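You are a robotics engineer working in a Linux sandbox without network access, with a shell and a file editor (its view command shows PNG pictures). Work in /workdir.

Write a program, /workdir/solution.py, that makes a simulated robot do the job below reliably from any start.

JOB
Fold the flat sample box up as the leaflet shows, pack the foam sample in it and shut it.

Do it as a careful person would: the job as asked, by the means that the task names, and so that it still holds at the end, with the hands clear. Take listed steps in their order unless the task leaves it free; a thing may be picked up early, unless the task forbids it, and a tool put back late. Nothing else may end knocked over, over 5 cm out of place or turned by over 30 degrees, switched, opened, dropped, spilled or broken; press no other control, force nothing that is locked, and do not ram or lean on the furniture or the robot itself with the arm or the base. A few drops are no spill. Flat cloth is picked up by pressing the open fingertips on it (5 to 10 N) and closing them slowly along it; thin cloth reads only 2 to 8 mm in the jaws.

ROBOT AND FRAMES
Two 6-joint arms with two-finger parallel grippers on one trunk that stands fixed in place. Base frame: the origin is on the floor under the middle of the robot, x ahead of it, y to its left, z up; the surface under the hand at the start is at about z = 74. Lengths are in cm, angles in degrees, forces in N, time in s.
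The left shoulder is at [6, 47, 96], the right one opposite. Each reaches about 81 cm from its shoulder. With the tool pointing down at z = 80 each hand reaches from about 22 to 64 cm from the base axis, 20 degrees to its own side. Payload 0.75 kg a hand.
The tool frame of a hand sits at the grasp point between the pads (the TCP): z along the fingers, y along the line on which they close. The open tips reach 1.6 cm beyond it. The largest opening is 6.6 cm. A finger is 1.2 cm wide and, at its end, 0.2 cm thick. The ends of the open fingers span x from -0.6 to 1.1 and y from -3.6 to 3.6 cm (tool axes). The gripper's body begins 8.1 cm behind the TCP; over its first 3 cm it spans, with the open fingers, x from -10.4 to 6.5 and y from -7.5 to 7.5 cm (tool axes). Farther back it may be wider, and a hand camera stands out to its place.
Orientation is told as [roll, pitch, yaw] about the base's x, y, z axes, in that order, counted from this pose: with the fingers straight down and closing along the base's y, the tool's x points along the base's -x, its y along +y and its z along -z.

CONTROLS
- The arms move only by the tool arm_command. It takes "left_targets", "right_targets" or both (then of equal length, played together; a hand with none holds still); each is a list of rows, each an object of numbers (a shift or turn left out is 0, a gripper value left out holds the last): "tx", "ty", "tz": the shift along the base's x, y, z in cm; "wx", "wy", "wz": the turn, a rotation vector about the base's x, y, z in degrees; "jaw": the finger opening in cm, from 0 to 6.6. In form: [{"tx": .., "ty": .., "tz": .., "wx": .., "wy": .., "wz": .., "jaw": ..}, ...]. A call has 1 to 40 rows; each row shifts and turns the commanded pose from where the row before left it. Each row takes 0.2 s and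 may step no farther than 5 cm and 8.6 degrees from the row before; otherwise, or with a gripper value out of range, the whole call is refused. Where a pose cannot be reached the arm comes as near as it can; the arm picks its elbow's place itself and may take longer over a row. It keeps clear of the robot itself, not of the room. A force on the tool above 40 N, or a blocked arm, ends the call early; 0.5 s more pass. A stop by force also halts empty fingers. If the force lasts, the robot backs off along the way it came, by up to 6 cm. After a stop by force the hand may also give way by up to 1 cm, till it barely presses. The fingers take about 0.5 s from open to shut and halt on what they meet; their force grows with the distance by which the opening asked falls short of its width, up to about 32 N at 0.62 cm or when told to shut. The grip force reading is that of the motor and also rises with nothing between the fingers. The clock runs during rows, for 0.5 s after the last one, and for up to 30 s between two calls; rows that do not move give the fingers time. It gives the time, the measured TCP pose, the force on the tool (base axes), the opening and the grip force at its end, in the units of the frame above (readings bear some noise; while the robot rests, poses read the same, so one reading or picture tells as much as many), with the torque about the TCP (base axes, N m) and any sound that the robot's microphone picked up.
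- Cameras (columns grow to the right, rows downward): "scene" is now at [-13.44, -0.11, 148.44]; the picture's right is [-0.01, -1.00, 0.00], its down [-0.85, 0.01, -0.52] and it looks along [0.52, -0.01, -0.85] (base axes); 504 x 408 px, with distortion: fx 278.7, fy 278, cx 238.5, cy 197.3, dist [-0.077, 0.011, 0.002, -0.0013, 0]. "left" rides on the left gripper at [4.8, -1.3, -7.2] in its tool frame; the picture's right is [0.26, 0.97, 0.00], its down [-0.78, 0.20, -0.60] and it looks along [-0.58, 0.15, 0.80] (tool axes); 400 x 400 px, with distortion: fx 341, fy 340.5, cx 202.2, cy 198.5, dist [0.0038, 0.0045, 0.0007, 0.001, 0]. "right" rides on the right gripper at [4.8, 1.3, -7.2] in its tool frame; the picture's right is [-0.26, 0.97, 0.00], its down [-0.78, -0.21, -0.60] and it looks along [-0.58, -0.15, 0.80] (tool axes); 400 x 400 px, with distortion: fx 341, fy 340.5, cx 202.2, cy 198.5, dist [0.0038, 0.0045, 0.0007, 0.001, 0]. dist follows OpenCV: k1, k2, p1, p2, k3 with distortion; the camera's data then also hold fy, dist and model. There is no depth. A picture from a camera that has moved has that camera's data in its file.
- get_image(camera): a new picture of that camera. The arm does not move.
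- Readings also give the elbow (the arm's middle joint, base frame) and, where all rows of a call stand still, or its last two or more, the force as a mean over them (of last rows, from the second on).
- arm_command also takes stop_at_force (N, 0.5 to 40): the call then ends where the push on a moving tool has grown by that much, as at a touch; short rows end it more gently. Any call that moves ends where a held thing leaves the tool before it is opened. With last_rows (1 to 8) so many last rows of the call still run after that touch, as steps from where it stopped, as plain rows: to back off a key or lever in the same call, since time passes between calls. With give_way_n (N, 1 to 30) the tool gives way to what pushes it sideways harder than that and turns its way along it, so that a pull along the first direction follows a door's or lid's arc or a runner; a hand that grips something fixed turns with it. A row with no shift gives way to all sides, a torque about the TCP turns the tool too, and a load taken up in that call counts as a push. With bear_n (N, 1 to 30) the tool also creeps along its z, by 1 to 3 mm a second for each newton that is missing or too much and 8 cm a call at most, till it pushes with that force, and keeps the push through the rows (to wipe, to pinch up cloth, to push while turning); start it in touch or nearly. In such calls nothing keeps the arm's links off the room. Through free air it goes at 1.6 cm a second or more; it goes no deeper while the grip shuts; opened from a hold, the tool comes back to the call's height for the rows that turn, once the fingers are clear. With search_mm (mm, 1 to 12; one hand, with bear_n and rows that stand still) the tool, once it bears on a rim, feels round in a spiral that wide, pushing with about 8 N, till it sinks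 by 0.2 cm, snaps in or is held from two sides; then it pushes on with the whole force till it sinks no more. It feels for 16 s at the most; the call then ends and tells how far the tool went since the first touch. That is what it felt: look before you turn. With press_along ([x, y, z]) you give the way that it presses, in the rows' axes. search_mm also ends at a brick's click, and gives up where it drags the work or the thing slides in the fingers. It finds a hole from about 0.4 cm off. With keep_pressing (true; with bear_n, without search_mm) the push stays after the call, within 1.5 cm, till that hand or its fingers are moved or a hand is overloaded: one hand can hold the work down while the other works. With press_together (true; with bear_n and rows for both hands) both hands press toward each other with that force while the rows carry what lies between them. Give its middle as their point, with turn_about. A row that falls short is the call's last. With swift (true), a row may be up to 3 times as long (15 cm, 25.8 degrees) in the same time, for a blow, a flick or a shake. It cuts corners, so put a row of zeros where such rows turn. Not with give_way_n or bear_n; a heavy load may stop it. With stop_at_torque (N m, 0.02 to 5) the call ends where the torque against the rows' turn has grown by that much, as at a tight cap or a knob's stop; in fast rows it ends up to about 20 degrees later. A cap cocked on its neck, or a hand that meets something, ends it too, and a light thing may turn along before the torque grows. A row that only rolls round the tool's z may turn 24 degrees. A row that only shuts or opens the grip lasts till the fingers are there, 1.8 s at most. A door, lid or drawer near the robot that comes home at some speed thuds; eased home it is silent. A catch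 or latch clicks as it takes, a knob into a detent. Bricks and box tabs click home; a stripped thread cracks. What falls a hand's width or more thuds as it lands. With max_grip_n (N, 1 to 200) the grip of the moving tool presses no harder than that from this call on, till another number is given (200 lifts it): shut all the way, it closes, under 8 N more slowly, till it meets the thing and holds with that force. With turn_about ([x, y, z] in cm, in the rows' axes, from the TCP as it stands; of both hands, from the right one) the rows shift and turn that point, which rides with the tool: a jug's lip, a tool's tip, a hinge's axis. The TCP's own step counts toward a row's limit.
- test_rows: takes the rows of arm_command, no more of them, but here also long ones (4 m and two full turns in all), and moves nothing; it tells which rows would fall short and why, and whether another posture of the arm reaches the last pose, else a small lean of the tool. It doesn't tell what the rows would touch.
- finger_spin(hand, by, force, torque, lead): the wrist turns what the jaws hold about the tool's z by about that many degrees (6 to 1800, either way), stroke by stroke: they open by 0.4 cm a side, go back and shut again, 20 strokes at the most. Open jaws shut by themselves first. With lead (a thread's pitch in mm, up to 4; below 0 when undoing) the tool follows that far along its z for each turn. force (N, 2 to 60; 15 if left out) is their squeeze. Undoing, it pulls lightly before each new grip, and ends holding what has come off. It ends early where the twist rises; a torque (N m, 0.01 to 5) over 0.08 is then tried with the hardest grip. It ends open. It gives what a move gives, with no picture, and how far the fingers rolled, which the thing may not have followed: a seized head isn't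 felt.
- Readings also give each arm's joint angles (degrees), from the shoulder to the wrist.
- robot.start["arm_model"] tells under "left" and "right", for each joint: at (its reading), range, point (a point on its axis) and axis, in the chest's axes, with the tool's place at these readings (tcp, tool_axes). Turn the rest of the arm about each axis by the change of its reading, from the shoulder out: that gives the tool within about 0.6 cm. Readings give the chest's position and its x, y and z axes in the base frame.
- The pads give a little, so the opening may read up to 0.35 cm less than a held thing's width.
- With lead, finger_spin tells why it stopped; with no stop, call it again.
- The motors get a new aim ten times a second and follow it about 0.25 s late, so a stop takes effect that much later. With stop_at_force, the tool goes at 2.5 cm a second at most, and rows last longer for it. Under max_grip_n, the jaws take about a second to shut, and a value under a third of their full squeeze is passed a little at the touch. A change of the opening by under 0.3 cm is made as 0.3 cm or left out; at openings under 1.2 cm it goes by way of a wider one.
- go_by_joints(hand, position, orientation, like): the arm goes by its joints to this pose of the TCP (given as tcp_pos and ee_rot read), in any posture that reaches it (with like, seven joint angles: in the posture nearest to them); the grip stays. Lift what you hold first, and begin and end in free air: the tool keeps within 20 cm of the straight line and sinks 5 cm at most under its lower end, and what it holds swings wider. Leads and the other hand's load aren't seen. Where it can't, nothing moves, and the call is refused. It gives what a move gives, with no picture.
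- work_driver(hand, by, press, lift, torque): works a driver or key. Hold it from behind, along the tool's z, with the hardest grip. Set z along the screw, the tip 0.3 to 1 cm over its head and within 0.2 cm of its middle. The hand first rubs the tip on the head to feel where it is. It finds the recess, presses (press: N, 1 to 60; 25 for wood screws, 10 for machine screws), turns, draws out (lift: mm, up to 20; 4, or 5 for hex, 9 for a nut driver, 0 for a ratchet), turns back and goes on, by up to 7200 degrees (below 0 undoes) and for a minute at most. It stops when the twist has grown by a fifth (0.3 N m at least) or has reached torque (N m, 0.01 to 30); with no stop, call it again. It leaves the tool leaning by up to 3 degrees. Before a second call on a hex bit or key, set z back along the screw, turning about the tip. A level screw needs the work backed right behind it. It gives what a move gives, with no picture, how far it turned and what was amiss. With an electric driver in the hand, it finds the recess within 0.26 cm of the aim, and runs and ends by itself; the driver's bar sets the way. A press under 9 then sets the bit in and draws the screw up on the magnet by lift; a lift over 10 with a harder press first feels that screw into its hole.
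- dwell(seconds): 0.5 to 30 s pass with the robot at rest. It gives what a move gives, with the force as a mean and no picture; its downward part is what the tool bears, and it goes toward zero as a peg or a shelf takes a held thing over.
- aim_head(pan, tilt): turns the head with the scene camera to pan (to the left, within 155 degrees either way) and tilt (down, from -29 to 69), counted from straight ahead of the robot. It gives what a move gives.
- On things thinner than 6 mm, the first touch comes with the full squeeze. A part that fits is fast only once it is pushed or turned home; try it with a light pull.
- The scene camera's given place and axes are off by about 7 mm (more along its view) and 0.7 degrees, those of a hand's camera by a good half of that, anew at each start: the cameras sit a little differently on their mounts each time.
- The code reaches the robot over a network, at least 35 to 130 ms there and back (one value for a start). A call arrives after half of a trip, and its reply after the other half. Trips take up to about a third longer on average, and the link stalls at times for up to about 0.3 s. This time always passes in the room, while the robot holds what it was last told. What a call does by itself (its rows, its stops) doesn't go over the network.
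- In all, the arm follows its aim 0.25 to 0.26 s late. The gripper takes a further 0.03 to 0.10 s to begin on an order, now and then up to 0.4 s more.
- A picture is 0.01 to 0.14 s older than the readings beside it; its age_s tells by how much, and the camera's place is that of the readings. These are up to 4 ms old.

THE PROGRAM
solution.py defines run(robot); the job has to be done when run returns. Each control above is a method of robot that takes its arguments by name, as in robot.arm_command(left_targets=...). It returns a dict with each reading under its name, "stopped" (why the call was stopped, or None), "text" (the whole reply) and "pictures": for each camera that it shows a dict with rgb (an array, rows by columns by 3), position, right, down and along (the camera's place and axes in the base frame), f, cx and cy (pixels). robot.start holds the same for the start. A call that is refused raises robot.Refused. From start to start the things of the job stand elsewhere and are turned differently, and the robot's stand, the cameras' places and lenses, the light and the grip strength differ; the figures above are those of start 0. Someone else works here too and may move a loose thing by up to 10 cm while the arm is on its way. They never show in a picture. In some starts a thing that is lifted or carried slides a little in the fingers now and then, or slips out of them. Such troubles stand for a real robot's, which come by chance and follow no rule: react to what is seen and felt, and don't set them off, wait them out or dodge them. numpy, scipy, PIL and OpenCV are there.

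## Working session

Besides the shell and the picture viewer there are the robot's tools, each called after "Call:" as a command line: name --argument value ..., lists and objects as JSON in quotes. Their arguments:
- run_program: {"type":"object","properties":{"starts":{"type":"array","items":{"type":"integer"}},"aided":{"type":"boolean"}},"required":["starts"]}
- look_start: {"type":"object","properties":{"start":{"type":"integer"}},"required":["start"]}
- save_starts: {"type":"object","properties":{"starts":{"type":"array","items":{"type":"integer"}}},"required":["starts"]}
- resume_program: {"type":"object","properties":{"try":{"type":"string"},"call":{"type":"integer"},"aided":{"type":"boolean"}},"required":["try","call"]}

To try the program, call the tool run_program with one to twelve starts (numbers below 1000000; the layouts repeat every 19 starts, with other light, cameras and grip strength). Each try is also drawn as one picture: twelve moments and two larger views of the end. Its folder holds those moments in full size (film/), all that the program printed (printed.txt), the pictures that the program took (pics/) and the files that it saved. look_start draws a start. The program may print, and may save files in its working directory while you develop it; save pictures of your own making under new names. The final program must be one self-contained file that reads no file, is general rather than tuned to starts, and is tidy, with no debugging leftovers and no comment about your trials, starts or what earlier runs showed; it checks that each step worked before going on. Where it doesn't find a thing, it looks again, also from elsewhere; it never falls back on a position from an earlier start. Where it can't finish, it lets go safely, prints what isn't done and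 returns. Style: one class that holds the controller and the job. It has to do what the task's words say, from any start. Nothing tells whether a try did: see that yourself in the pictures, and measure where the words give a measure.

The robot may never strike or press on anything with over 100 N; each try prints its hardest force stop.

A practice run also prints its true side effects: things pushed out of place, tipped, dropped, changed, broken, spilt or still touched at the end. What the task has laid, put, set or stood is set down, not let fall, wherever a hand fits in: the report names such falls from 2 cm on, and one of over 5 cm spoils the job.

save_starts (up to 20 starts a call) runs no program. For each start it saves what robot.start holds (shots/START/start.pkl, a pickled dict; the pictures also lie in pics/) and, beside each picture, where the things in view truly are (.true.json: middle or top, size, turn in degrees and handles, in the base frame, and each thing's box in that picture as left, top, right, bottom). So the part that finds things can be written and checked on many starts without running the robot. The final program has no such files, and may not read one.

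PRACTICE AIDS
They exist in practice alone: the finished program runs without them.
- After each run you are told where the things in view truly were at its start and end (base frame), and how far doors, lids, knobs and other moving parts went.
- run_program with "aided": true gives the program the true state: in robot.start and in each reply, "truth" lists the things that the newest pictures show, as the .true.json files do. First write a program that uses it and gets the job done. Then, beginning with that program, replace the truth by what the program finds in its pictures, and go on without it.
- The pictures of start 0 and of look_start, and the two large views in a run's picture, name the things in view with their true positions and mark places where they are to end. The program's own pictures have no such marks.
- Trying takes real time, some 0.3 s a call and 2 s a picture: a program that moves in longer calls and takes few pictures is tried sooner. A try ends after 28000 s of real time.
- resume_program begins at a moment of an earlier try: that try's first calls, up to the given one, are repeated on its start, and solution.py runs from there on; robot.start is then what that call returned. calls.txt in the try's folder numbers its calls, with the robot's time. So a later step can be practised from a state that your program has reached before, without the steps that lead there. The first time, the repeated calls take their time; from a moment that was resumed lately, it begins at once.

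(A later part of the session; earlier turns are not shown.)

```bash
cd /workdir && cat src/c_eye.py
```

```text
    # ------------------------------------------------------------------ the card's shape

    def cut_edges(self):
        """Samples along the outlines of all panels, with their outward directions."""
        points, normals, owners = [], [], []
        self.sides = np.zeros((len(NAMES), 7, 3))
        for k, name in enumerate(NAMES):
            outline = np.array(PANELS[name][3], float)
            for i, (a, b) in enumerate(zip(outline, np.roll(outline, -1, 0))):
                length, out = np.linalg.norm(b - a), unit([b[1] - a[1], a[0] - b[0]])
                self.sides[k, i] = *out, -out @ a
                for f in np.linspace(0.3, length - 0.3, int(length / 0.55)) / length:
                    p = a + f * (b - a)
                    if not (p[1] < -19.8 and 3.2 < abs(p[0]) < 7.4):    # the tabs
                        points.append((*p, CARD / 2))
                        normals.append((*out, 0))
                        owners.append(k)
        self.samples, self.normals, self.owners = np.array(points), np.array(normals), np.array(owners)

    @staticmethod
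    def panel_poses(box, fold):
        """For each panel, the pose that takes it from the flat card to where it is."""
        poses = {}
        for name, (parent, at, way, _) in PANELS.items():
            if parent is None:
                poses[name] = box
                continue
            crease = np.array([*at, CARD / 2])
            T = pose(turn=fold[name] * np.array([way[1], -way[0], 0]))
            T[:3, 3] = crease - T[:3, :3] @ crease
            poses[name] = poses[parent] @ T
        return poses

    def edge_points(self, box, fold):
        """The samples in the room, their outward directions and their panels' normals."""
        T = np.array(list(self.panel_poses(box, fold).values()))[self.owners]
        return (np.einsum('nij,nj->ni', T[:, :3, :3], self.samples) + T[:, :3, 3],
                np.einsum('nij,nj->ni', T[:, :3, :3], self.normals), T[:, :3, 2])

    def hits(self, box, fold, eye, points):
        """For the rays from the eye through these points: at how many times that distance each panel is met."""
        back = inverse(np.array(list(self.panel_poses(box, fold).values())))
        origin = back[:, :3, :3] @ eye + back[:, :3, 3]
        ray = (points - eye) @ np.swapaxes(back[:, :3, :3], 1, 2)
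        far = (CARD / 2 - origin[:, None, 2]) / np.where(ray[..., 2] == 0, 1e-9, ray[..., 2])
        met = origin[:, None] + far[..., None] * ray
        met[..., 2] = 1
        inside = (met @ np.swapaxes(self.sides, 1, 2)).max(-1) <= 0
        return np.where(inside & (far > 0), far, np.inf).T

    # ------------------------------------------------------------------ cameras

    def snap(self, camera):
        view = dict(self.robot.get_image(camera=camera)['pictures'][camera], name=camera)
        if camera in HANDS:
            view['q'], view['jaw'] = self.q[camera].copy(), self.reading[f'{camera}_opening']
        return self.develop(view)

    @staticmethod
    def hand_camera(h, mount):
        """A hand camera's pose in its tool's frame."""
        s = SIGN[h]
        T = pose((4.81, -1.29 * s, -7.17))
        T[:3, :3] = Rotation.from_matrix(np.transpose([(0.2558 * s, 0.9667, 0), (-0.776, 0.2053 * s, -0.5964),
                                                       (-0.5765, 0.1528 * s, 0.8027)])).as_matrix()
        return T @ pose(mount[3:], mount[:3])

    def camera(self, view, mount=None, offset=None):
        """The true pose of the camera that took this view."""
        name = view['name']
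        mount = self.mount[name] if mount is None else mount
        if name in HANDS:
            q = view['q'] + (self.offset[name] if offset is None else offset)
            return self.fk(name, q) @ self.hand_camera(name, mount)
        axes = np.transpose([view['right'], view['down'], view['along']])
        return pose(view['position'], turn_of(axes)) @ pose(mount[3:], mount[:3])

    @staticmethod
    def project(view, eye, points):
        """Pixels of these points; those far outside the lens's field come out as nan."""
        p = (np.asarray(points, float) - eye[:3, 3]) @ eye[:3, :3]
        depth = np.where(p[..., 2] > 0.6 * np.hypot(p[..., 0], p[..., 1]), p[..., 2], np.nan)
        x, y = p[..., 0] / depth, p[..., 1] / depth
        k1, k2, p1, p2, k3 = view['dist']
        r = x * x + y * y
        return np.stack([view['f'] * (x * k + 2 * p1 * x * y + p2 * (r + 2 * x * x)) + view['cx'],
                         view['fy'] * (y * k + p1 * (r + 2 * y * y) + 2 * p2 * x * y) + view['cy']], -1)

    @staticmethod
    def sample(image, pixels):
        """The image's values at these pixels (a grid of them); nan outside it."""
        pixels = np.nan_to_num(pixels, nan=-9).astype(np.float32)
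        return cv2.remap(image, pixels[..., 0], pixels[..., 1], cv2.INTER_LINEAR, borderValue=(np.nan,) * 3)

    def palette(self, name, rgb):
        """The colours in which this camera shows the card, the table and grey things, by all its pictures so far."""
        smooth = cv2.blur(rgb, (5, 5))[::2, ::2].reshape(-1, 3)
        counts = np.histogram2d(*np.log(smooth[:, ::2] / smooth[:, 1:2]).T, 121, [(-0.605, 0.605)] * 2)[0]
        counts = self.hues[name] = self.hues.get(name, 0) + cv2.GaussianBlur(counts, (0, 0), 2)
        best = (-np.inf,)
        for saturation in np.arange(0.55, 1.3, 0.1):
            cells = np.round(100 * saturation * np.log(COLOURS[:, ::2])).astype(int) + 60
            fit = sum(np.log(counts[i - 15:i + 16, j - 15:j + 16] + 3) for i, j in cells)
            if fit.max() > best[0]:
                best = fit.max(), cells + np.unravel_index(fit.argmax(), fit.shape) - 15
        grid, colours = np.indices(counts.shape).reshape(2, -1).T, []
        for cell in best[1]:
            weights = (counts.ravel() + 1) * np.exp(-((grid - cell) ** 2).sum(1) / 32)
            red, blue = (weights @ grid / weights.sum() - 60) / 100
            colours.append(np.exp([red, 0, blue]))
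        return np.array(colours)

    def develop(self, view):
        """Adds to a view the images that the searches work on."""
        rgb = cv2.GaussianBlur(view['rgb'].astype(np.float32), (0, 0), 0.6) + 1
        colours = self.palette(view['name'], rgb)
        parts = np.float32(rgb @ inverse(colours))
        card, table, grey = np.clip((parts + (0, 0, 6)) / (rgb[..., 1:2] + 6), 0, 1).transpose(2, 0, 1)
        light = rgb[..., 1] / np.percentile(rgb[..., 1], 70)
        kind = card - table * np.clip((light - 0.27) / 0.1, 0, 1)
        redness = (parts[..., 0] - parts[..., 1]) / np.percentile(rgb[..., 1], 70)
        view.update(cues=np.float32(np.dstack([kind, redness, light])), grey=np.float32(grey), blue=rgb[..., 2])
        return view

    def plan_view(self, view, image, height=0.0):
        """The image laid on a level plane: rows are x from 0, columns y from -70, two to the cm."""
        return np.nan_to_num(self.sample(image, self.project(view, self.camera(view), PLAN + (0, 0, height))))

    @staticmethod
    def match(plan, areas, yaws):
        """Where a pattern of (weight, outline, border) lies best on a plan view: its score and its pose."""
        size = int(2 * max(np.linalg.norm(outline, axis=1).max() + border for _, outline, border in areas)) + 2
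        plan, best = np.pad(np.float32(plan), size), (-np.inf,)
        for yaw in yaws:
            pattern = np.zeros((2 * size + 1,) * 2, np.float32)
            for weight, outline, border in areas:
                corners = [np.int32(16 * (size + 2 * np.array(outline) @ spin(2, yaw)[:2, :2].T))[:, ::-1]]
                cv2.fillPoly(pattern, corners, weight, shift=4)
                if border:
                    cv2.polylines(pattern, corners, True, weight, int(4 * border), shift=4)
            _, score, _, (column, row) = cv2.minMaxLoc(cv2.matchTemplate(plan, pattern, cv2.TM_CCORR))
            best = max(best, (score / np.abs(pattern).sum(), *PLAN[row, column, :2], yaw))
        return best[0], level(best[1:])

    # ------------------------------------------------------------------ finding things

    def find_table(self, view):
        """The pose of the table's middle and that of the middle of the leaflet's foot."""
        kind, grey = self.plan_view(view, view['cues'][..., 0]), self.plan_view(view, view['grey'])
        eye = self.camera(view)[:3, 3]
        shown = PLAN[..., 0] > eye[0] + (PLATFORM[0] - eye[0]) * (eye[2] - TABLE) / (eye[2] - PLATFORM[1])
        top = (np.abs(kind) > 0.5) & (grey < 0.5)
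        bright = self.plan_view(view, view['cues'][..., 2]) > 0.65
        _, table = self.match(shown * np.where(top, 1, -0.5 * bright), [(1, rectangle(*TABLE_TOP), 0)],
                              np.arange(-70, 71, 1.5))
        foot = [(1, rectangle(3, LEAFLET[0] + 6) - (1, 0), 0), (-1, rectangle(2, LEAFLET[0]) + (1, 0), 0)]
        inside = (np.abs(carry(inverse(table), PLAN)[..., :2]) < np.subtract(TABLE_TOP, 6) / 2).all(-1)
        score, leaflet = self.match(top - 1.0 * (bright & inside & (grey > 0.5)), foot,
                                    turn_of(table)[2] + np.arange(-30, 31))
        return table, leaflet if score > 0.55 else None

    def find_box(self, view):
        """The pose of the box, with its folds as they were last known, in a scene view; or None."""
        guess = level((35, 10, 0)) if self.box is None else self.box
        eye, outlines = self.camera(view)[:3, 3], []
        for name, T in self.panel_poses(guess, self.fold).items():
            ray = carry(T, np.c_[PANELS[name][3], np.zeros(len(PANELS[name][3]))]) - eye
            outlines.append(carry(inverse(guess), eye + ray * (TABLE - eye[2]) / ray[:, 2:])[:, :2])
        yaws = np.arange(0, 360, 3) if self.box is None else turn_of(guess)[2] + np.arange(-48, 49, 3)
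        score, box = self.match(self.plan_view(view, view['cues'][..., 0]),
                                [(-1, o, 2.5) for o in outlines] + [(1, o, 0) for o in outlines], yaws)
        return box if score > 0.33 else None

    def find_foam(self, view):
        """The rough pose of the foam in a scene view, or None."""
        kind = self.plan_view(view, view['cues'][..., 0], 2.5)
        blue = self.plan_view(view, view['blue'], 2.5)
        white = (np.abs(kind) < 0.5) & (blue > 1.35 * np.median(blue[kind < -0.6]))
        white &= self.on_table(PLAN) > 1
        outline = rectangle(*FOAM[:2])
        plan = 2.0 * white - 1
        if self.leaflet is not None:
            ahead, aside, _ = carry(inverse(self.leaflet), PLAN).transpose(2, 0, 1)
            plan[(ahead > -2) & (np.abs(aside) < LEAFLET[0] / 2 + 2)] = 0
        score, foam = self.match(plan, [(-1, outline, 2), (1, outline, 0)], np.arange(0, 180, 6))
        return self.fit_foam(view, foam) if score > 0.55 else None

    def fit_foam(self, view, foam):
        """The foam's pose near this one: its upper faces are white and nothing beyond its outline is."""
        eye = self.camera(view)
        length, width, height, base, ridge = FOAM
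        tops = [np.c_[rectangle(length, width), [base] * 4],
                np.c_[rectangle(length, ridge) + (0, (width - ridge) / 2), [height] * 4]]
        blocks = [np.r_[top, top * (1, 1, 0)] for top in tops]
        tops[0][:, 1] = np.minimum(tops[0][:, 1], width / 2 - 2 * ridge)
        around = self.project(view, eye, carry(foam, blocks[0] * (1.5, 2, 1.5)))
        around = np.clip(around[np.isfinite(around).all(1)], 0, view['rgb'].shape[1::-1])
        if len(around) < 4 or np.ptp(around, axis=0).min() < 10:
            return None
        corner, step = around.min(0), np.ptp(around, axis=0).max() / 150
        grid = corner + step * np.dstack(np.meshgrid(*[np.arange(150)] * 2))
        blue = self.sample(view['blue'], grid)
        blue /= np.nanpercentile(blue, 95)
        white = np.clip((blue - 0.66) / 0.2, 0, 1)
        if view['name'] in HANDS:    # It may lie in the hand's shadow, but its colour shows well from so near.
            white, tops = np.clip((self.sample(view['grey'], grid) - 0.5) / 0.3, 0, 1), blocks
        white, dark = np.where(np.isnan(blue) | (blue < 0.25), 0.3, [white, 1 - white])

        def mask(T, solids):
            image = np.zeros((150, 150), np.uint8)
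            for solid in solids:
                pixels = np.nan_to_num(self.project(view, eye, carry(T, solid)) - corner) / step
                cv2.fillConvexPoly(image, cv2.convexHull(np.int32(16 * pixels)), 255, cv2.LINE_AA, 4)
            return image / 255

        def score(x):
            T = foam @ pose((*x[:2], 0), (0, 0, x[2]))
            return -(dark * mask(T, tops) + white * (1 - mask(T, blocks))).sum()

        _, x = max((climb(score, (0, 0, yaw), (0.8, 0.8, 6), 5) for yaw in (0, 180)), key=lambda fit: fit[0])
        found = foam @ pose((*x[:2], 0), (0, 0, x[2]))
        shown = mask(found, tops)
        return found if (white * shown).sum() > 0.55 * shown.sum() > 300 and np.abs(x[:2]).max() < 2.5 else None

    def on_table(self, points):
        """How far these points lie within the table's edges."""
        return (np.divide(TABLE_TOP, 2) - np.abs(carry(inverse(self.table), points)[..., :2])).min(-1)

    # ------------------------------------------------------------------ following the folds

    def profiles(self, view, eye, box, fold, offsets):
        """Looks across each edge sample that should show in this view, at these offsets from it.

        Gives the samples' numbers, the pixels looked at, and for each of these how much it looks like that edge:
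        below zero where the wrong things lie on its two sides, zero where an arm covers it.
        """
        points, outward, normals = self.edge_points(box, fold)
        ray = points - eye[:3, 3]
        distance = np.linalg.norm(ray, axis=1, keepdims=True)
        across = unit(np.cross(ray, np.cross(normals, outward)))
        across *= np.sign((across * outward).sum(1, keepdims=True) + 1e-9)
        gap = across * np.maximum(1.3 * distance / view['f'], 0.2)
        met = self.hits(box, fold, eye[:3, 3], np.r_[points - gap, points + gap]).reshape(2, len(points), -1)
        first, depth = met.argmin(2), met.min(2)
        faces = np.array([T[:3, 2] for T in self.panel_poses(box, fold).values()])[first]
        upward = -faces[..., 2] * np.sign((faces * ray).sum(-1))
        rim, contrast = np.isinf(depth[1]), upward[0] - upward[1]
        backed = self.table is None or self.on_table(points + ray * (TABLE - points[:, 2:]) / ray[:, 2:]) > 1.5
        foremost = (first[0] == self.owners) & np.isfinite(depth[0])
        shown = np.flatnonzero(foremost & np.where(rim, backed, np.abs(contrast) > 0.35))
        if not len(shown):
            return shown, np.zeros((0, len(offsets), 2)), np.zeros((0, len(offsets)))
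        line = points[shown, None] + across[shown, None] * np.array(offsets)[:, None]
        pixels = [self.project(view, eye, line + s * gap[shown, None]) for s in (-1, 1)]
        kind, red, light = np.moveaxis(self.sample(view['cues'], pixels[0]), -1, 0)
        kind_out, red_out, light_out = np.moveaxis(self.sample(view['cues'], pixels[1]), -1, 0)
        rim, brighter = rim[shown, None], np.sign(contrast[shown, None])
        kinds = np.minimum(kind, np.where(rim, -kind_out, kind_out))
        step = np.where(rim, (red - red_out) / 1.2, brighter * (light - light_out) / 0.3 - 0.2)
        return shown, np.mean(pixels, 0), np.nan_to_num(np.where(kinds > 0.1, step, np.minimum(kinds, 0)))

    def agreement(self, views, box, fold, slack):
        """For each edge sample in these views, how well it is borne out within the slack: from -1 to 1."""
        marks = [self.profiles(view, self.camera(view), box, fold, (-slack, 0, slack))[2].max(1) for view in views]
        return np.clip(2 * np.concatenate(marks), -1, 1)

    def refine(self, views, free, reach, expected):
        """Moves the box and its free folds so that their edges meet those found within reach in the views."""
        offsets, matches = np.linspace(-reach, reach, 21), []
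        for view in views:
            eye = self.camera(view)
            shown, pixels, likeness = self.profiles(view, eye, self.box, self.fold, offsets)
            peak = likeness.max(1, keepdims=True)
            near = np.abs(offsets - offsets[likeness.argmax(1), None]) < 0.5
            weights = near * np.maximum(likeness - 0.7 * peak, 0) + 1e-9
            found = (peak[:, 0] > 0.35) & (weights[:, [0, -1]].max(1) < 0.2 * peak[:, 0])
            found &= np.isfinite(pixels).all((1, 2))
            targets = (weights[..., None] * pixels).sum(1) / weights.sum(1, keepdims=True)
            span = pixels[:, -1] - pixels[:, 0]
            scale = 2 * reach * span / (span * span).sum(1, keepdims=True)
            matches.append((view, eye, shown[found], targets[found], scale[found]))
        count = 3 + len(free)
        start = np.r_[place_of(self.box), [self.fold[name] for name in free], np.zeros(6 * len(views))]
        centre = np.r_[start[:3], expected, start[count:]]
        slips = [[0.4] * 3 + [0.15] * 3 if view['name'] in HANDS else [0.01] * 6 for view in views]
        spread = np.concatenate([(2, 2, 8), [12] * len(free), *slips])

        def errors(x):
            points = self.edge_points(level(x[:3]), {**self.fold, **dict(zip(free, x[3:]))})[0]
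            out = [(x - centre) / spread]
            for (view, eye, shown, targets, scale), slip in zip(matches, x[count:].reshape(-1, 6)):
                e = ((self.project(view, eye @ pose(slip[3:], slip[:3]), points[shown]) - targets) * scale).sum(1)
                out.append(np.nan_to_num(4 * e / (1 + (4 * e / reach) ** 2) ** 0.35))
            return np.concatenate(out)

        fit = least_squares(errors, start, x_scale=spread, max_nfev=5)
        self.box = level(fit.x[:3])
        self.fold.update(zip(free, fit.x[3:]))

    def track(self, views, free):
        """Fits the box's pose and the free folds (name: range) to these views; tells whether they bear it out."""
        expected = [self.fold[name] for name in free]
        found = self.find_box(views[0]) if views[0]['name'] == 'scene' else None
        if found is not None and (self.agreement(views[:1], found, self.fold, 0.7).sum()
                                  > self.agreement(views[:1], self.box, self.fold, 0.7).sum() + 15):
            self.box = found
        self.refine(views[:1], {}, 1.3, [])
        for (name, (low, high)), usual in zip(free.items(), expected):
            self.fold[name] = max([usual, *np.arange(low, high + 1, 4)], key=lambda a: self.agreement(
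                views, self.box, {**self.fold, name: a}, 0.15).sum() - 4 * np.tanh(abs(a - usual) / 20))
        for reach in (1.3, 0.7):
            self.refine(views, free, reach, expected)
        marks = self.agreement(views[:1], self.box, self.fold, 0.4)
        return (marks > 0.5).sum(), (marks < -0.5).sum()

    # ------------------------------------------------------------------ the flat card as a target

    def outline_edges(self, view, eye, points, outward, reach):
        """Where the card meets the table within reach (pixels) of these points, along the outline's normals."""
        at = self.project(view, eye, points)
        along = unit(self.project(view, eye, points + 0.01 * np.cross([0, 0, 1], outward)) - at)
        normal = along[:, ::-1] * [-1, 1]
        steps = np.arange(-reach - 3, reach + 3.01, 0.5)
        red = self.sample(view['cues'][..., 1], at[:, None] + steps[:, None] * normal[:, None])
        drop = np.where((red[:, :-12] > 0.3) & (red[:, 12:] < -0.25), red[:, 4:-8] - red[:, 8:-4], -1)
        first = np.nan_to_num(drop, nan=-1).argmax(1)
        ramp = np.take_along_axis(red, first[:, None] + np.arange(13), 1)
        with np.errstate(all='ignore'):
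            share = np.clip((ramp - ramp[:, -1:]) / (ramp[:, :1] - ramp[:, -1:]), 0, 1)
        edge = steps[first] + (share.sum(1) - 0.5) / 2
        found = (drop[np.arange(len(first)), first] > 0.2) & np.isfinite(edge)
        return points[found], (at + edge[:, None] * normal)[found], normal[found]

    def flat_outline(self):
        """The samples on the outline of the flat card as a whole, on its upper face."""
        flat = dict.fromkeys(NAMES, 0.0)
        beyond = self.hits(np.eye(4), flat, np.array([0, 0, 99.0]), self.samples + 0.4 * self.normals)
        free = np.isinf(beyond).all(1)
        return self.samples[free] + [0, 0, CARD / 2], self.normals[free]

    def sight_flat(self, view, reaches):
        """The camera's pose in the flat card's frame and a matrix that weighs errors in it, or None."""
        guess = inverse(self.box) @ self.camera(view)
        outline = self.flat_outline()
        x, prior = np.zeros(6), np.diag(1 / np.array([3.5, 3.5, 3.5, 1, 1, 1]) ** 2)
        for reach in reaches:
            points, pixels, normals = self.outline_edges(view, guess @ pose(x[3:], x[:3]), *outline, reach)
            if len(points) < 20:
                return None

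            def errors(x):
                return ((self.project(view, guess @ pose(x[3:], x[:3]), points) - pixels) * normals).sum(1)

            for i in range(3):
                e = errors(x)
                J = np.transpose([(errors(x + 0.001 * d) - e) / 0.001 for d in np.eye(6)])
                weight = 0.25 / (e ** 2 + max(reach / 4 / (1 + i), 0.4) ** 2)
                known = J.T @ (J * weight[:, None])
                x -= np.linalg.solve(known + prior, J.T @ (weight * e) + prior @ x)
        if np.mean(np.abs(e) < 1) < 0.8:
            return None
        spread = inverse(known + 1e-4 * np.eye(6)) + np.diag([0.12] * 3 + [0.06] * 3) ** 2
        return guess @ pose(x[3:], x[:3]), np.linalg.cholesky(inverse(spread)).T

    # ------------------------------------------------------------------ calibration

    @staticmethod
    def finger_outline():
        """Points on the outline of the open fingers as their camera sees them, in tool axes."""
        points = [(x, 3.3, 1.6) for x in np.linspace(-0.04, 0.63, 5)]
        points += [(-0.184 - 0.35 * d, 3.3 + 0.091 * d, 1.6 - d) for d in np.linspace(0.3, 3, 7)]
        points += [(0.776 + 0.222 * d, 3.497 + 0.373 * d, 1.6 - d) for d in np.linspace(0.3, 1.7, 5)]
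        return np.r_[points, np.multiply(points, [1, -1, 1])]

    def finger_distances(self, h):
        """For each pixel, its distance from the outline of what stayed dark in all of this hand's views."""
        light = cv2.GaussianBlur(self.backdrop[h], (0, 0), 0.8)
        dark = cv2.morphologyEx(np.uint8(light < 0.45 * np.median(light[:200])), cv2.MORPH_OPEN, np.ones((3, 3)))
        _, labels, stats, _ = cv2.connectedComponentsWithStats(dark)
        dark = (stats[:, 4] > 4000)[labels] & (labels > 0)
        return np.where(dark, 0.5 - distance_transform_edt(dark), distance_transform_edt(~dark) - 0.5)

    def add_sighting(self, view, place):
        """Uses a view of the flat card, lying at its place of this number, for the calibration."""
        name = view['name']
        if name in HANDS and view['jaw'] > OPEN - 0.05:
            self.backdrop[name] = np.maximum(self.backdrop.get(name, 0), view['rgb'].max(2))
        sighting = self.sight_flat(view, (40, 25, 15, 8, 4, 3, 3) if name in HANDS else (8, 4, 3, 2))
        if sighting is not None:
            self.sightings.append((view, place, *sighting))
        return sighting is not None

    def calibrate(self):
        """Fits the cameras' mounts, the joints' offsets and the card's places to all sightings."""
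        places = sorted({s[1] for s in self.sightings})
        views = {s[0]['name']: s[0] for s in self.sightings}
        fingers = {h: self.finger_distances(h) for h in self.backdrop if h in views}
        outline = self.finger_outline()
        joints, hand, head = [1.2, 1.2, 1.2, 3, 3, 3], [0.25] * 3 + [0.33] * 3, [0.6] * 3 + [0.6, 0.6, 1]

        def unpack(x):
            cards = {p: pose((*c[:2], TABLE), (0, 0, c[2])) for p, c in zip(places, x[30:].reshape(-1, 3))}
            return dict(zip(HANDS + ('scene',), x[12:30].reshape(3, 6))), dict(zip(HANDS, x[:12].reshape(2, 6))), cards

        def errors(x):
            mounts, offsets, cards = unpack(x)
            out = [x[:30] / np.r_[joints, joints, hand, hand, head]]
            for view, place, seen, weight in self.sightings:
                D = inverse(cards[place] @ seen) @ self.camera(view, mounts[view['name']], offsets.get(view['name']))
                e = weight @ np.r_[np.degrees(cv2.Rodrigues(D[:3, :3])[0][:, 0]), D[:3, 3]]
                out.append(e / (1 + e @ e / 25) ** 0.25)
            for h, distances in fingers.items():
                pixels = self.project(views[h], self.hand_camera(h, mounts[h]), outline)
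                e = map_coordinates(distances, np.nan_to_num(pixels).T[::-1], order=1, mode='nearest')
                out.append(0.3 * e / (1 + e * e) ** 0.25)
            return np.concatenate(out)

        cards = {place: self.camera(view) @ inverse(seen) for view, place, seen, _ in self.sightings[::-1]}
        x = np.concatenate([*self.offset.values(), *self.mount.values(),
                            *[(*cards[p][:2, 3], turn_of(cards[p])[2]) for p in places]])
        fit = least_squares(errors, x, max_nfev=12, ftol=1e-3)
        self.mount, offsets, cards = unpack(fit.x)
        for h in HANDS:
            self.goal[h] = self.goal[h] + offsets[h] - self.offset[h]
        self.offset, self.box = offsets, cards[places[-1]]
        return fit

    def lookouts(self, h):
        """Joint angles from which this hand has a good view of the flat card's outline."""
        rng, found = np.random.default_rng(0), []
        outline = carry(self.box, self.flat_outline()[0])
        outline = outline[outline[:, 0] > PLATFORM[0] + 3]
        view = dict(f=1, fy=1, cx=0, cy=0, dist=np.zeros(5))
        for _ in range(1500):
            at = carry(self.box, rng.uniform((-14, -28, 8), (14, 22, 20)))
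            lean = rng.uniform(-25, 25, 2) - (15 * SIGN[h], 0)
            q = self.ik(h, pose(at, (*lean, 0)) @ pose(turn=(0, 0, rng.uniform(-180, 180))) @ pose(turn=(0, 180, 0)))
            if self.leeway(h, q) < 10:
                continue
            u, v = self.project(view, self.fk(h, q) @ self.hand_camera(h, self.mount[h]), outline).T
            seen = outline[(np.maximum(np.abs(u), np.abs(v)) < 0.55) & ((v < -0.3) | (np.abs(u) < 0.2)), :2]
            if len(seen) > 50 and np.linalg.eigvalsh(np.cov(seen.T))[0] > 8 and self.room(h, q, transit=True) > 4:
                found.append(q)
        return np.array(found)

    def survey(self, h, place, count):
        """Looks at the flat card with this hand from poses that differ as much as may be."""
        choices = self.lookouts(h)
        if not len(choices):
            return
        weights = np.array([1.5, 1.5, 1, 1, 1, 0.35])
        taken = [s[0]['q'] for s in self.sightings if s[0]['name'] == h]
        picks = []
        for _ in range(count):
            if taken + picks:
                novelty = np.linalg.norm((choices[:, None] - np.array(taken + picks)) * weights, axis=-1).min(1)
            else:
                novelty = self.fk(h, choices)[:, 2, 3]
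            picks.append(choices[novelty.argmax()])
        while picks:
            q = picks.pop(int(np.argmin(np.linalg.norm(np.array(picks) - self.goal[h], axis=1))))
            self.travel(h, q, OPEN)
            if self.add_sighting(self.snap(h), place):
                self.calibrate()
```

```bash
cd /workdir && cat src/b_arm.py; python3 dev/ends.py '088_*'
```

```text
    # ------------------------------------------------------------------ kinematics

    def measure_arm(self, h, start):
        model, joints = start['arm_model'][h], [0, 1, 3, 4, 5, 6]
        points = np.array(model['point'])[joints]
        upper, fore, hand = np.diff([points[1], points[2], points[4], model['tcp']], axis=0)
        outward, _, upward = upper @ spin(2, -SIGN[h] * model['at'][0])
        lean = np.degrees(np.arctan2(outward, upward)) - model['at'][1]
        self.links[h] = (points[1] + start['chest position'], *np.linalg.norm([upper, fore, hand], axis=1), lean)
        self.limits[h] = np.array(model['range'])[joints].T + [[2], [-2]]

    def chain(self, h, q):
        """The tool's poses, and the places of shoulder, elbow and wrist, at these joint angles."""
        shoulder, upper, fore, hand, lean = self.links[h]
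        q, s = np.asarray(q, float), -SIGN[h]
        pan = spin(2, s * q[..., 0])
        elbow = shoulder + upper * (pan @ spin(1, q[..., 1] + lean))[..., 2]
        forearm = pan @ spin(1, q[..., 1] + q[..., 2])
        wrist = elbow + fore * forearm[..., 2]
        T = np.zeros(q.shape[:-1] + (4, 4))
        T[..., :3, :3] = forearm @ spin(2, s * q[..., 3]) @ spin(1, q[..., 4]) @ spin(2, s * q[..., 5])
        T[..., :3, 3] = wrist + hand * T[..., :3, 2]
        T[..., 3, 3] = 1
        return T, shoulder, elbow, wrist

    def fk(self, h, q):
        return self.chain(h, q)[0]

    def ik(self, h, T):
        """Joint angles for these poses, elbow up and wrist bent down; an arm too short is stretched."""
        shoulder, upper, fore, hand, lean = self.links[h]
        T, s = np.asarray(T), -SIGN[h]
        w = T[..., :3, 3] - hand * T[..., :3, 2] - shoulder
        pan = np.degrees(np.arctan2(w[..., 1], w[..., 0]))
        bend = np.degrees(np.arccos(np.clip(((w * w).sum(-1) - upper ** 2 - fore ** 2) / (2 * upper * fore), -1, 1)))
        lift = np.degrees(np.arctan2(np.hypot(w[..., 0], w[..., 1]), w[..., 2])
                          - np.arctan2(fore * sin(bend), upper + fore * cos(bend)))
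        W = np.swapaxes(spin(2, pan) @ spin(1, lift + bend), -1, -2) @ T[..., :3, :3]
        wrist = np.degrees([s * np.arctan2(W[..., 1, 2], W[..., 0, 2]), np.arccos(np.clip(W[..., 2, 2], -1, 1)),
                            s * np.arctan2(W[..., 2, 1], -W[..., 2, 0])])
        return np.stack([s * pan, lift - lean, bend + lean, *wrist], -1)

    def leeway(self, h, q, grace=0):
        """How many degrees these joint angles keep from the limits, a stretched or folded arm, a straight wrist."""
        q = np.atleast_2d(q)
        low, high = self.limits[h] + self.offset[h]
        awkward = min(q[:, 2].min() - 29, 166 - q[:, 2].max(), q[:, 4].min() - 12)
        room = min((q - low).min(), (high - q).min(), awkward + grace)
        return -90 if len(q) > 1 and np.abs(np.diff(q, axis=0)).max() > 120 else room

    def tool(self, h):
        """Where the tool truly is."""
        return self.fk(h, self.q[h] + self.offset[h])

    def sag(self, h, q):
        T, shoulder, elbow, wrist = self.chain(h, q)
        across = spin(2, -SIGN[h] * q[0])[:, 1]
        forearm = unit(wrist - elbow)
        axes = [across, across, across, -SIGN[h] * forearm, unit(np.cross(forearm, T[:3, 2])), across]
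        weight = carry(T, (0, 0, -11))
        levers = np.cross(axes, weight - np.array([shoulder, shoulder, elbow, wrist, wrist, wrist]))
        return -SAG * levers[:, 2]

    # ------------------------------------------------------------------ motion

    def read_joints(self, h):
        r = self.reading
        T = pose(r[f'{h}_tcp_pos'])
        T[:3, :3] = Rotation.from_euler('xyz', r[f'{h}_ee_rot'], degrees=True).as_matrix() * [-1, 1, -1]
        T[:3, :3] = np.array(r['chest axes']) @ T[:3, :3]
        T[:3, 3] = np.array(r['chest axes']) @ T[:3, 3]
        coarse = np.array(r[f'{h}_joint angles'])[[0, 1, 3, 4, 5, 6]]
        return coarse + np.clip(self.ik(h, T) - coarse, -0.05, 0.05)

    def restart_arm(self, h):
        """Takes up an arm's state from its readings alone."""
        self.q[h] = self.read_joints(h)
        self.aim[h] = self.q[h] - self.sag(h, self.q[h])
        self.slack[h], self.bias[h] = np.zeros(6), np.zeros(6)
        self.goal[h] = self.q[h] + self.offset[h]

    def rows_for(self, h, steps):
        """For each step the rows that bring the joints there in spite of their play and sag, and how far they go."""
        rows, at, went = [], self.q[h].copy(), np.zeros(6)
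        for goal, jaw in steps:
            change = goal - self.offset[h] - at
            moves = np.abs(change) > 0.06
            went = np.where(moves, np.where(went * change > 0, went, 0) + change, went)
            at = np.where(moves, at + change, at)
            self.slack[h] = np.where(moves, PLAY * np.sign(change), self.slack[h])
            if self.pressing.get(h):
                self.slack[h][1] = PLAY[1]
            aim = at + self.slack[h] - self.sag(h, at) - self.bias[h]
            aim[1] += self.pressing.get(h, 0)
            old, new = self.fk(h, [self.aim[h], aim])
            step = np.r_[new[:3, 3] - old[:3, 3], turn_of(new[:3, :3] @ old[:3, :3].T)]
            parts = int(max(np.linalg.norm(step[:3]) / 4.95, np.linalg.norm(step[3:]) / 8.5)) + 1
            row = dict(zip(('tx', 'ty', 'tz', 'wx', 'wy', 'wz'), map(float, step / parts)))
            if jaw != self.jaw[h]:
                row['jaw'] = float(jaw)
            rows.append([row] * parts)
            self.aim[h], self.goal[h], self.jaw[h] = aim, goal, jaw
        return rows, went

    def play(self, h, steps, **options):
        """Plays a list of (joint angles, jaw), and learns from where the joints end."""
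        done = 0
        while done < len(steps):
            groups, went = self.rows_for(h, steps[done:done + 32])
            rows, owners = sum(groups, []), np.repeat(done + np.arange(len(groups)), [len(g) for g in groups])
            done += len(groups)
            for i in range(0, len(rows), 40):
                try:
                    reply = self.robot.arm_command(**{f'{h}_targets': rows[i:i + 40]}, **options)
                except self.robot.Refused as refusal:
                    self.restart_arm(h)
                    raise Stuck(f'a move was refused: {refusal}') from None
                self.note(reply, h if i + 40 >= len(rows) else None, went)
                trouble = reply['stopped'] or ('short by' in reply['text'] and 'out of reach')
                if not trouble:
                    continue
                self.restart_arm(h)
                if 'force' in trouble:
                    self.restart_arm(OTHER[h])
                if 'left the tool' not in trouble or h in self.carrying:
                    raise Stuck(f'a move ended early: {trouble}')
                # Jaws that only brushed or squashed something: the move goes on.
                done = owners[i + int(re.search(r'stopped in row (\d+)', reply['text'])[1]) - 1]
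                self.jaw[h] = None
                break

    def note(self, reading, moved=None, went=0):
        self.reading = reading
        self.clicks += ' '.join(re.findall('heard: (.*)', reading['text'])).count('click')
        for h in HANDS:
            self.q[h] = self.read_joints(h)
            if h == moved or h not in self.pressing:
                behind = self.aim[h] + self.sag(h, self.q[h]) + self.bias[h] - self.q[h]
                sliding = (np.abs(went) > 0.4) & (h == moved)
                self.slack[h] = np.where(sliding, self.slack[h], np.clip(behind, -PLAY, PLAY))
                if h == moved and h not in self.pressing:
                    self.bias[h] = np.clip(self.bias[h] + self.slack[h] - behind, -1.2, 1.2)

    def dwell(self, seconds):
        self.note(self.robot.dwell(seconds=seconds))

    def line(self, h, way, step, start=None):
        """The steps along straight lines through the (pose, jaw) of this way."""
        T, jaw = start or (self.fk(h, self.goal[h]), self.jaw[h])
        poses, jaws = [], []
        for U, opening in way:
            shift, turn = U[:3, 3] - T[:3, 3], turn_of(U[:3, :3] @ T[:3, :3].T)
            count = int(max(np.linalg.norm(shift) / step, np.linalg.norm(turn) / 6)) + 1
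            for f in np.arange(1, count + 1) / count:
                poses.append(pose(T[:3, 3] + f * shift, f * turn) @ pose(turn=turn_of(T)))
                jaws.append(opening if f == 1 else jaw + f * (opening - jaw))
            T, jaw = U, opening
        return list(zip(self.ik(h, poses), jaws))

    def move(self, h, way, step=1.5, **options):
        """Moves a hand along a way: a list of (pose, jaw)."""
        self.play(h, self.line(h, way, step), **options)

    def miss(self, h):
        """By how much the fingertips fall short of where they were sent."""
        return carry(self.fk(h, self.goal[h]), TIP) - carry(self.tool(h), TIP)

    def settle(self, h):
        for _ in range(3):
            if np.linalg.norm(self.miss(h)) > 0.13:
                self.play(h, [(self.goal[h], self.jaw[h])])

    # ------------------------------------------------------------------ keeping clear

    def balls(self, h, q, jaw):
        """Centres and radii of balls that cover the fingers (the first eight), the gripper and the arm."""
        T, shoulder, elbow, wrist = self.chain(h, np.atleast_2d(q))
        fingers = [(TIP[0], s * (jaw / 2 + 0.1 + 0.17 * d), TIP[2] - d, 0.4 + 0.26 * d)
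                   for d in (0.5, 2, 4, 6.5) for s in (1, -1)]
        local = np.r_[fingers, BODY]
        hand = local[:, :3] @ np.swapaxes(T[:, :3, :3], 1, 2) + T[:, None, :3, 3]
        arm = [wrist + f * (elbow - wrist) for f in (0.17, 0.35, 0.55, 0.78, 1)] + [(elbow + shoulder) / 2]
        return np.concatenate([hand, np.stack(arm, 1)], 1), np.r_[local[:, 3], [3.8] * len(arm)]

    def room(self, h, q, jaw=OPEN, other=None, transit=False):
        """The least gap to the furniture and the robot itself; in transit also to the box and the foam."""
        centres, radii = self.balls(h, q, jaw)
        gaps = [(centres[..., 2] - TABLE - radii)[:, 0 if transit else 8:], self.leaflet_gap(centres) - radii]
        if not transit:
            gaps.append(self.on_table(centres[:, :2][centres[:, :2, 2] < TABLE + 0.8]) + 1)
        elif self.box is not None:
            gaps.append(np.linalg.norm(centres[:, :18, None] - self.standing_points(), axis=-1) - radii[:18, None])
        # The robot guards itself by its uncorrected readings and with a margin; what is left beyond that is surer.
        centres = self.balls(h, q - self.offset[h], jaw)[0]
        gaps.append(1.5 * (np.linalg.norm(np.maximum(centres[..., ::2] - PLATFORM, 0), axis=-1) - radii - 1.8))
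        if other is not False:
            o = OTHER[h]
            other, opening = (self.goal[o], self.jaw[o] or 1) if other is None else (other, OPEN)
            theirs, sizes = self.balls(o, other - self.offset[o], opening)
            distances = np.linalg.norm(centres[:, :, None] - theirs[:, None], axis=-1)
            gaps.append(2 * (distances - radii[:, None] - sizes - 1))
        return min(g.min(initial=99) for g in gaps)

    def leaflet_gap(self, points):
        """How far these points are from the leaflet, which leans back on its stand."""
        if self.leaflet is None:
            return np.full(np.shape(points)[:-1], 99.0)
        u, v, w = np.moveaxis(carry(inverse(self.leaflet), points), -1, 0)
        beyond = np.array([w * sin(15) - u * cos(15), np.abs(v) - LEAFLET[0] / 2, w - LEAFLET[1]])
        return np.linalg.norm(np.maximum(beyond, 0), axis=0) + np.minimum(beyond.max(0), 0)

    def standing_points(self):
        points = self.edge_points(self.box, self.fold)[0][::2]
        points = points[points[:, 2] > TABLE + 1]
        if self.foam is not None:
            top = list(itertools.product(np.linspace(-5.5, 5.5, 6), (-2.8, 0, 2.8), [3.4]))
            points = np.r_[points, carry(self.foam, top)]
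        return points

    @staticmethod
    def sweep(points):
        """Joint angles along straight lines in joint space, in steps that fit a row."""
        steps = []
            count = int(np.linalg.norm((b - a) * [2.2, 2.2, 1.5, 1, 1.1, 1]) / 7) + 1
            steps += list(a + (b - a) * (np.arange(1, count + 1) / count)[:, None])
        return np.array(steps)

    def home(self, h):
        """Joint angles with the hand drawn back to its own side, out of the scene camera's view of the box."""
        return self.ik(h, pose((31, SIGN[h] * 40, 104), (0, 180, 0)))

    def route(self, h, q):
        """A way through free air to these joint angles, over the top or by way of home if need be."""
        def raised(p, by):
            T = self.fk(h, p)
            T[:3, 3] += by * unit([0, 0, 1] - T[:3, 2])
            return self.ik(h, T)

        start = self.goal[h]
        need = min(2.0, self.room(h, start, self.jaw[h], transit=True), self.room(h, q, self.jaw[h], transit=True))
        vias = [[]] + [[raised(start, by), raised(q, by)] for by in (4, 9, 16)]
        vias += [[raised(start, by), self.home(h), raised(q, by)] for by in (5, 12)]
        best = None
        for via in vias:
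            steps = self.sweep([start, *via, q])
            gap = min([self.room(h, steps, self.jaw[h], transit=True)] + [self.leeway(h, p, 8) for p in via])
            if gap > need - 0.3:
                return steps
            if best is None or gap > best[0]:
                best = gap, steps
        if best[0] < min(0, need - 1):
            raise Stuck(f'the {h} hand finds no free way')
        return best[1]

    def travel(self, h, q, jaw=None):
        """Moves through free air, where all that play and sag do not explain is an error in the aim."""
        self.play(h, [(p, self.jaw[h] if jaw is None else jaw) for p in self.route(h, q)])
        self.aim[h], self.bias[h] = self.q[h] + self.slack[h] - self.sag(h, self.q[h]), np.zeros(6)
```

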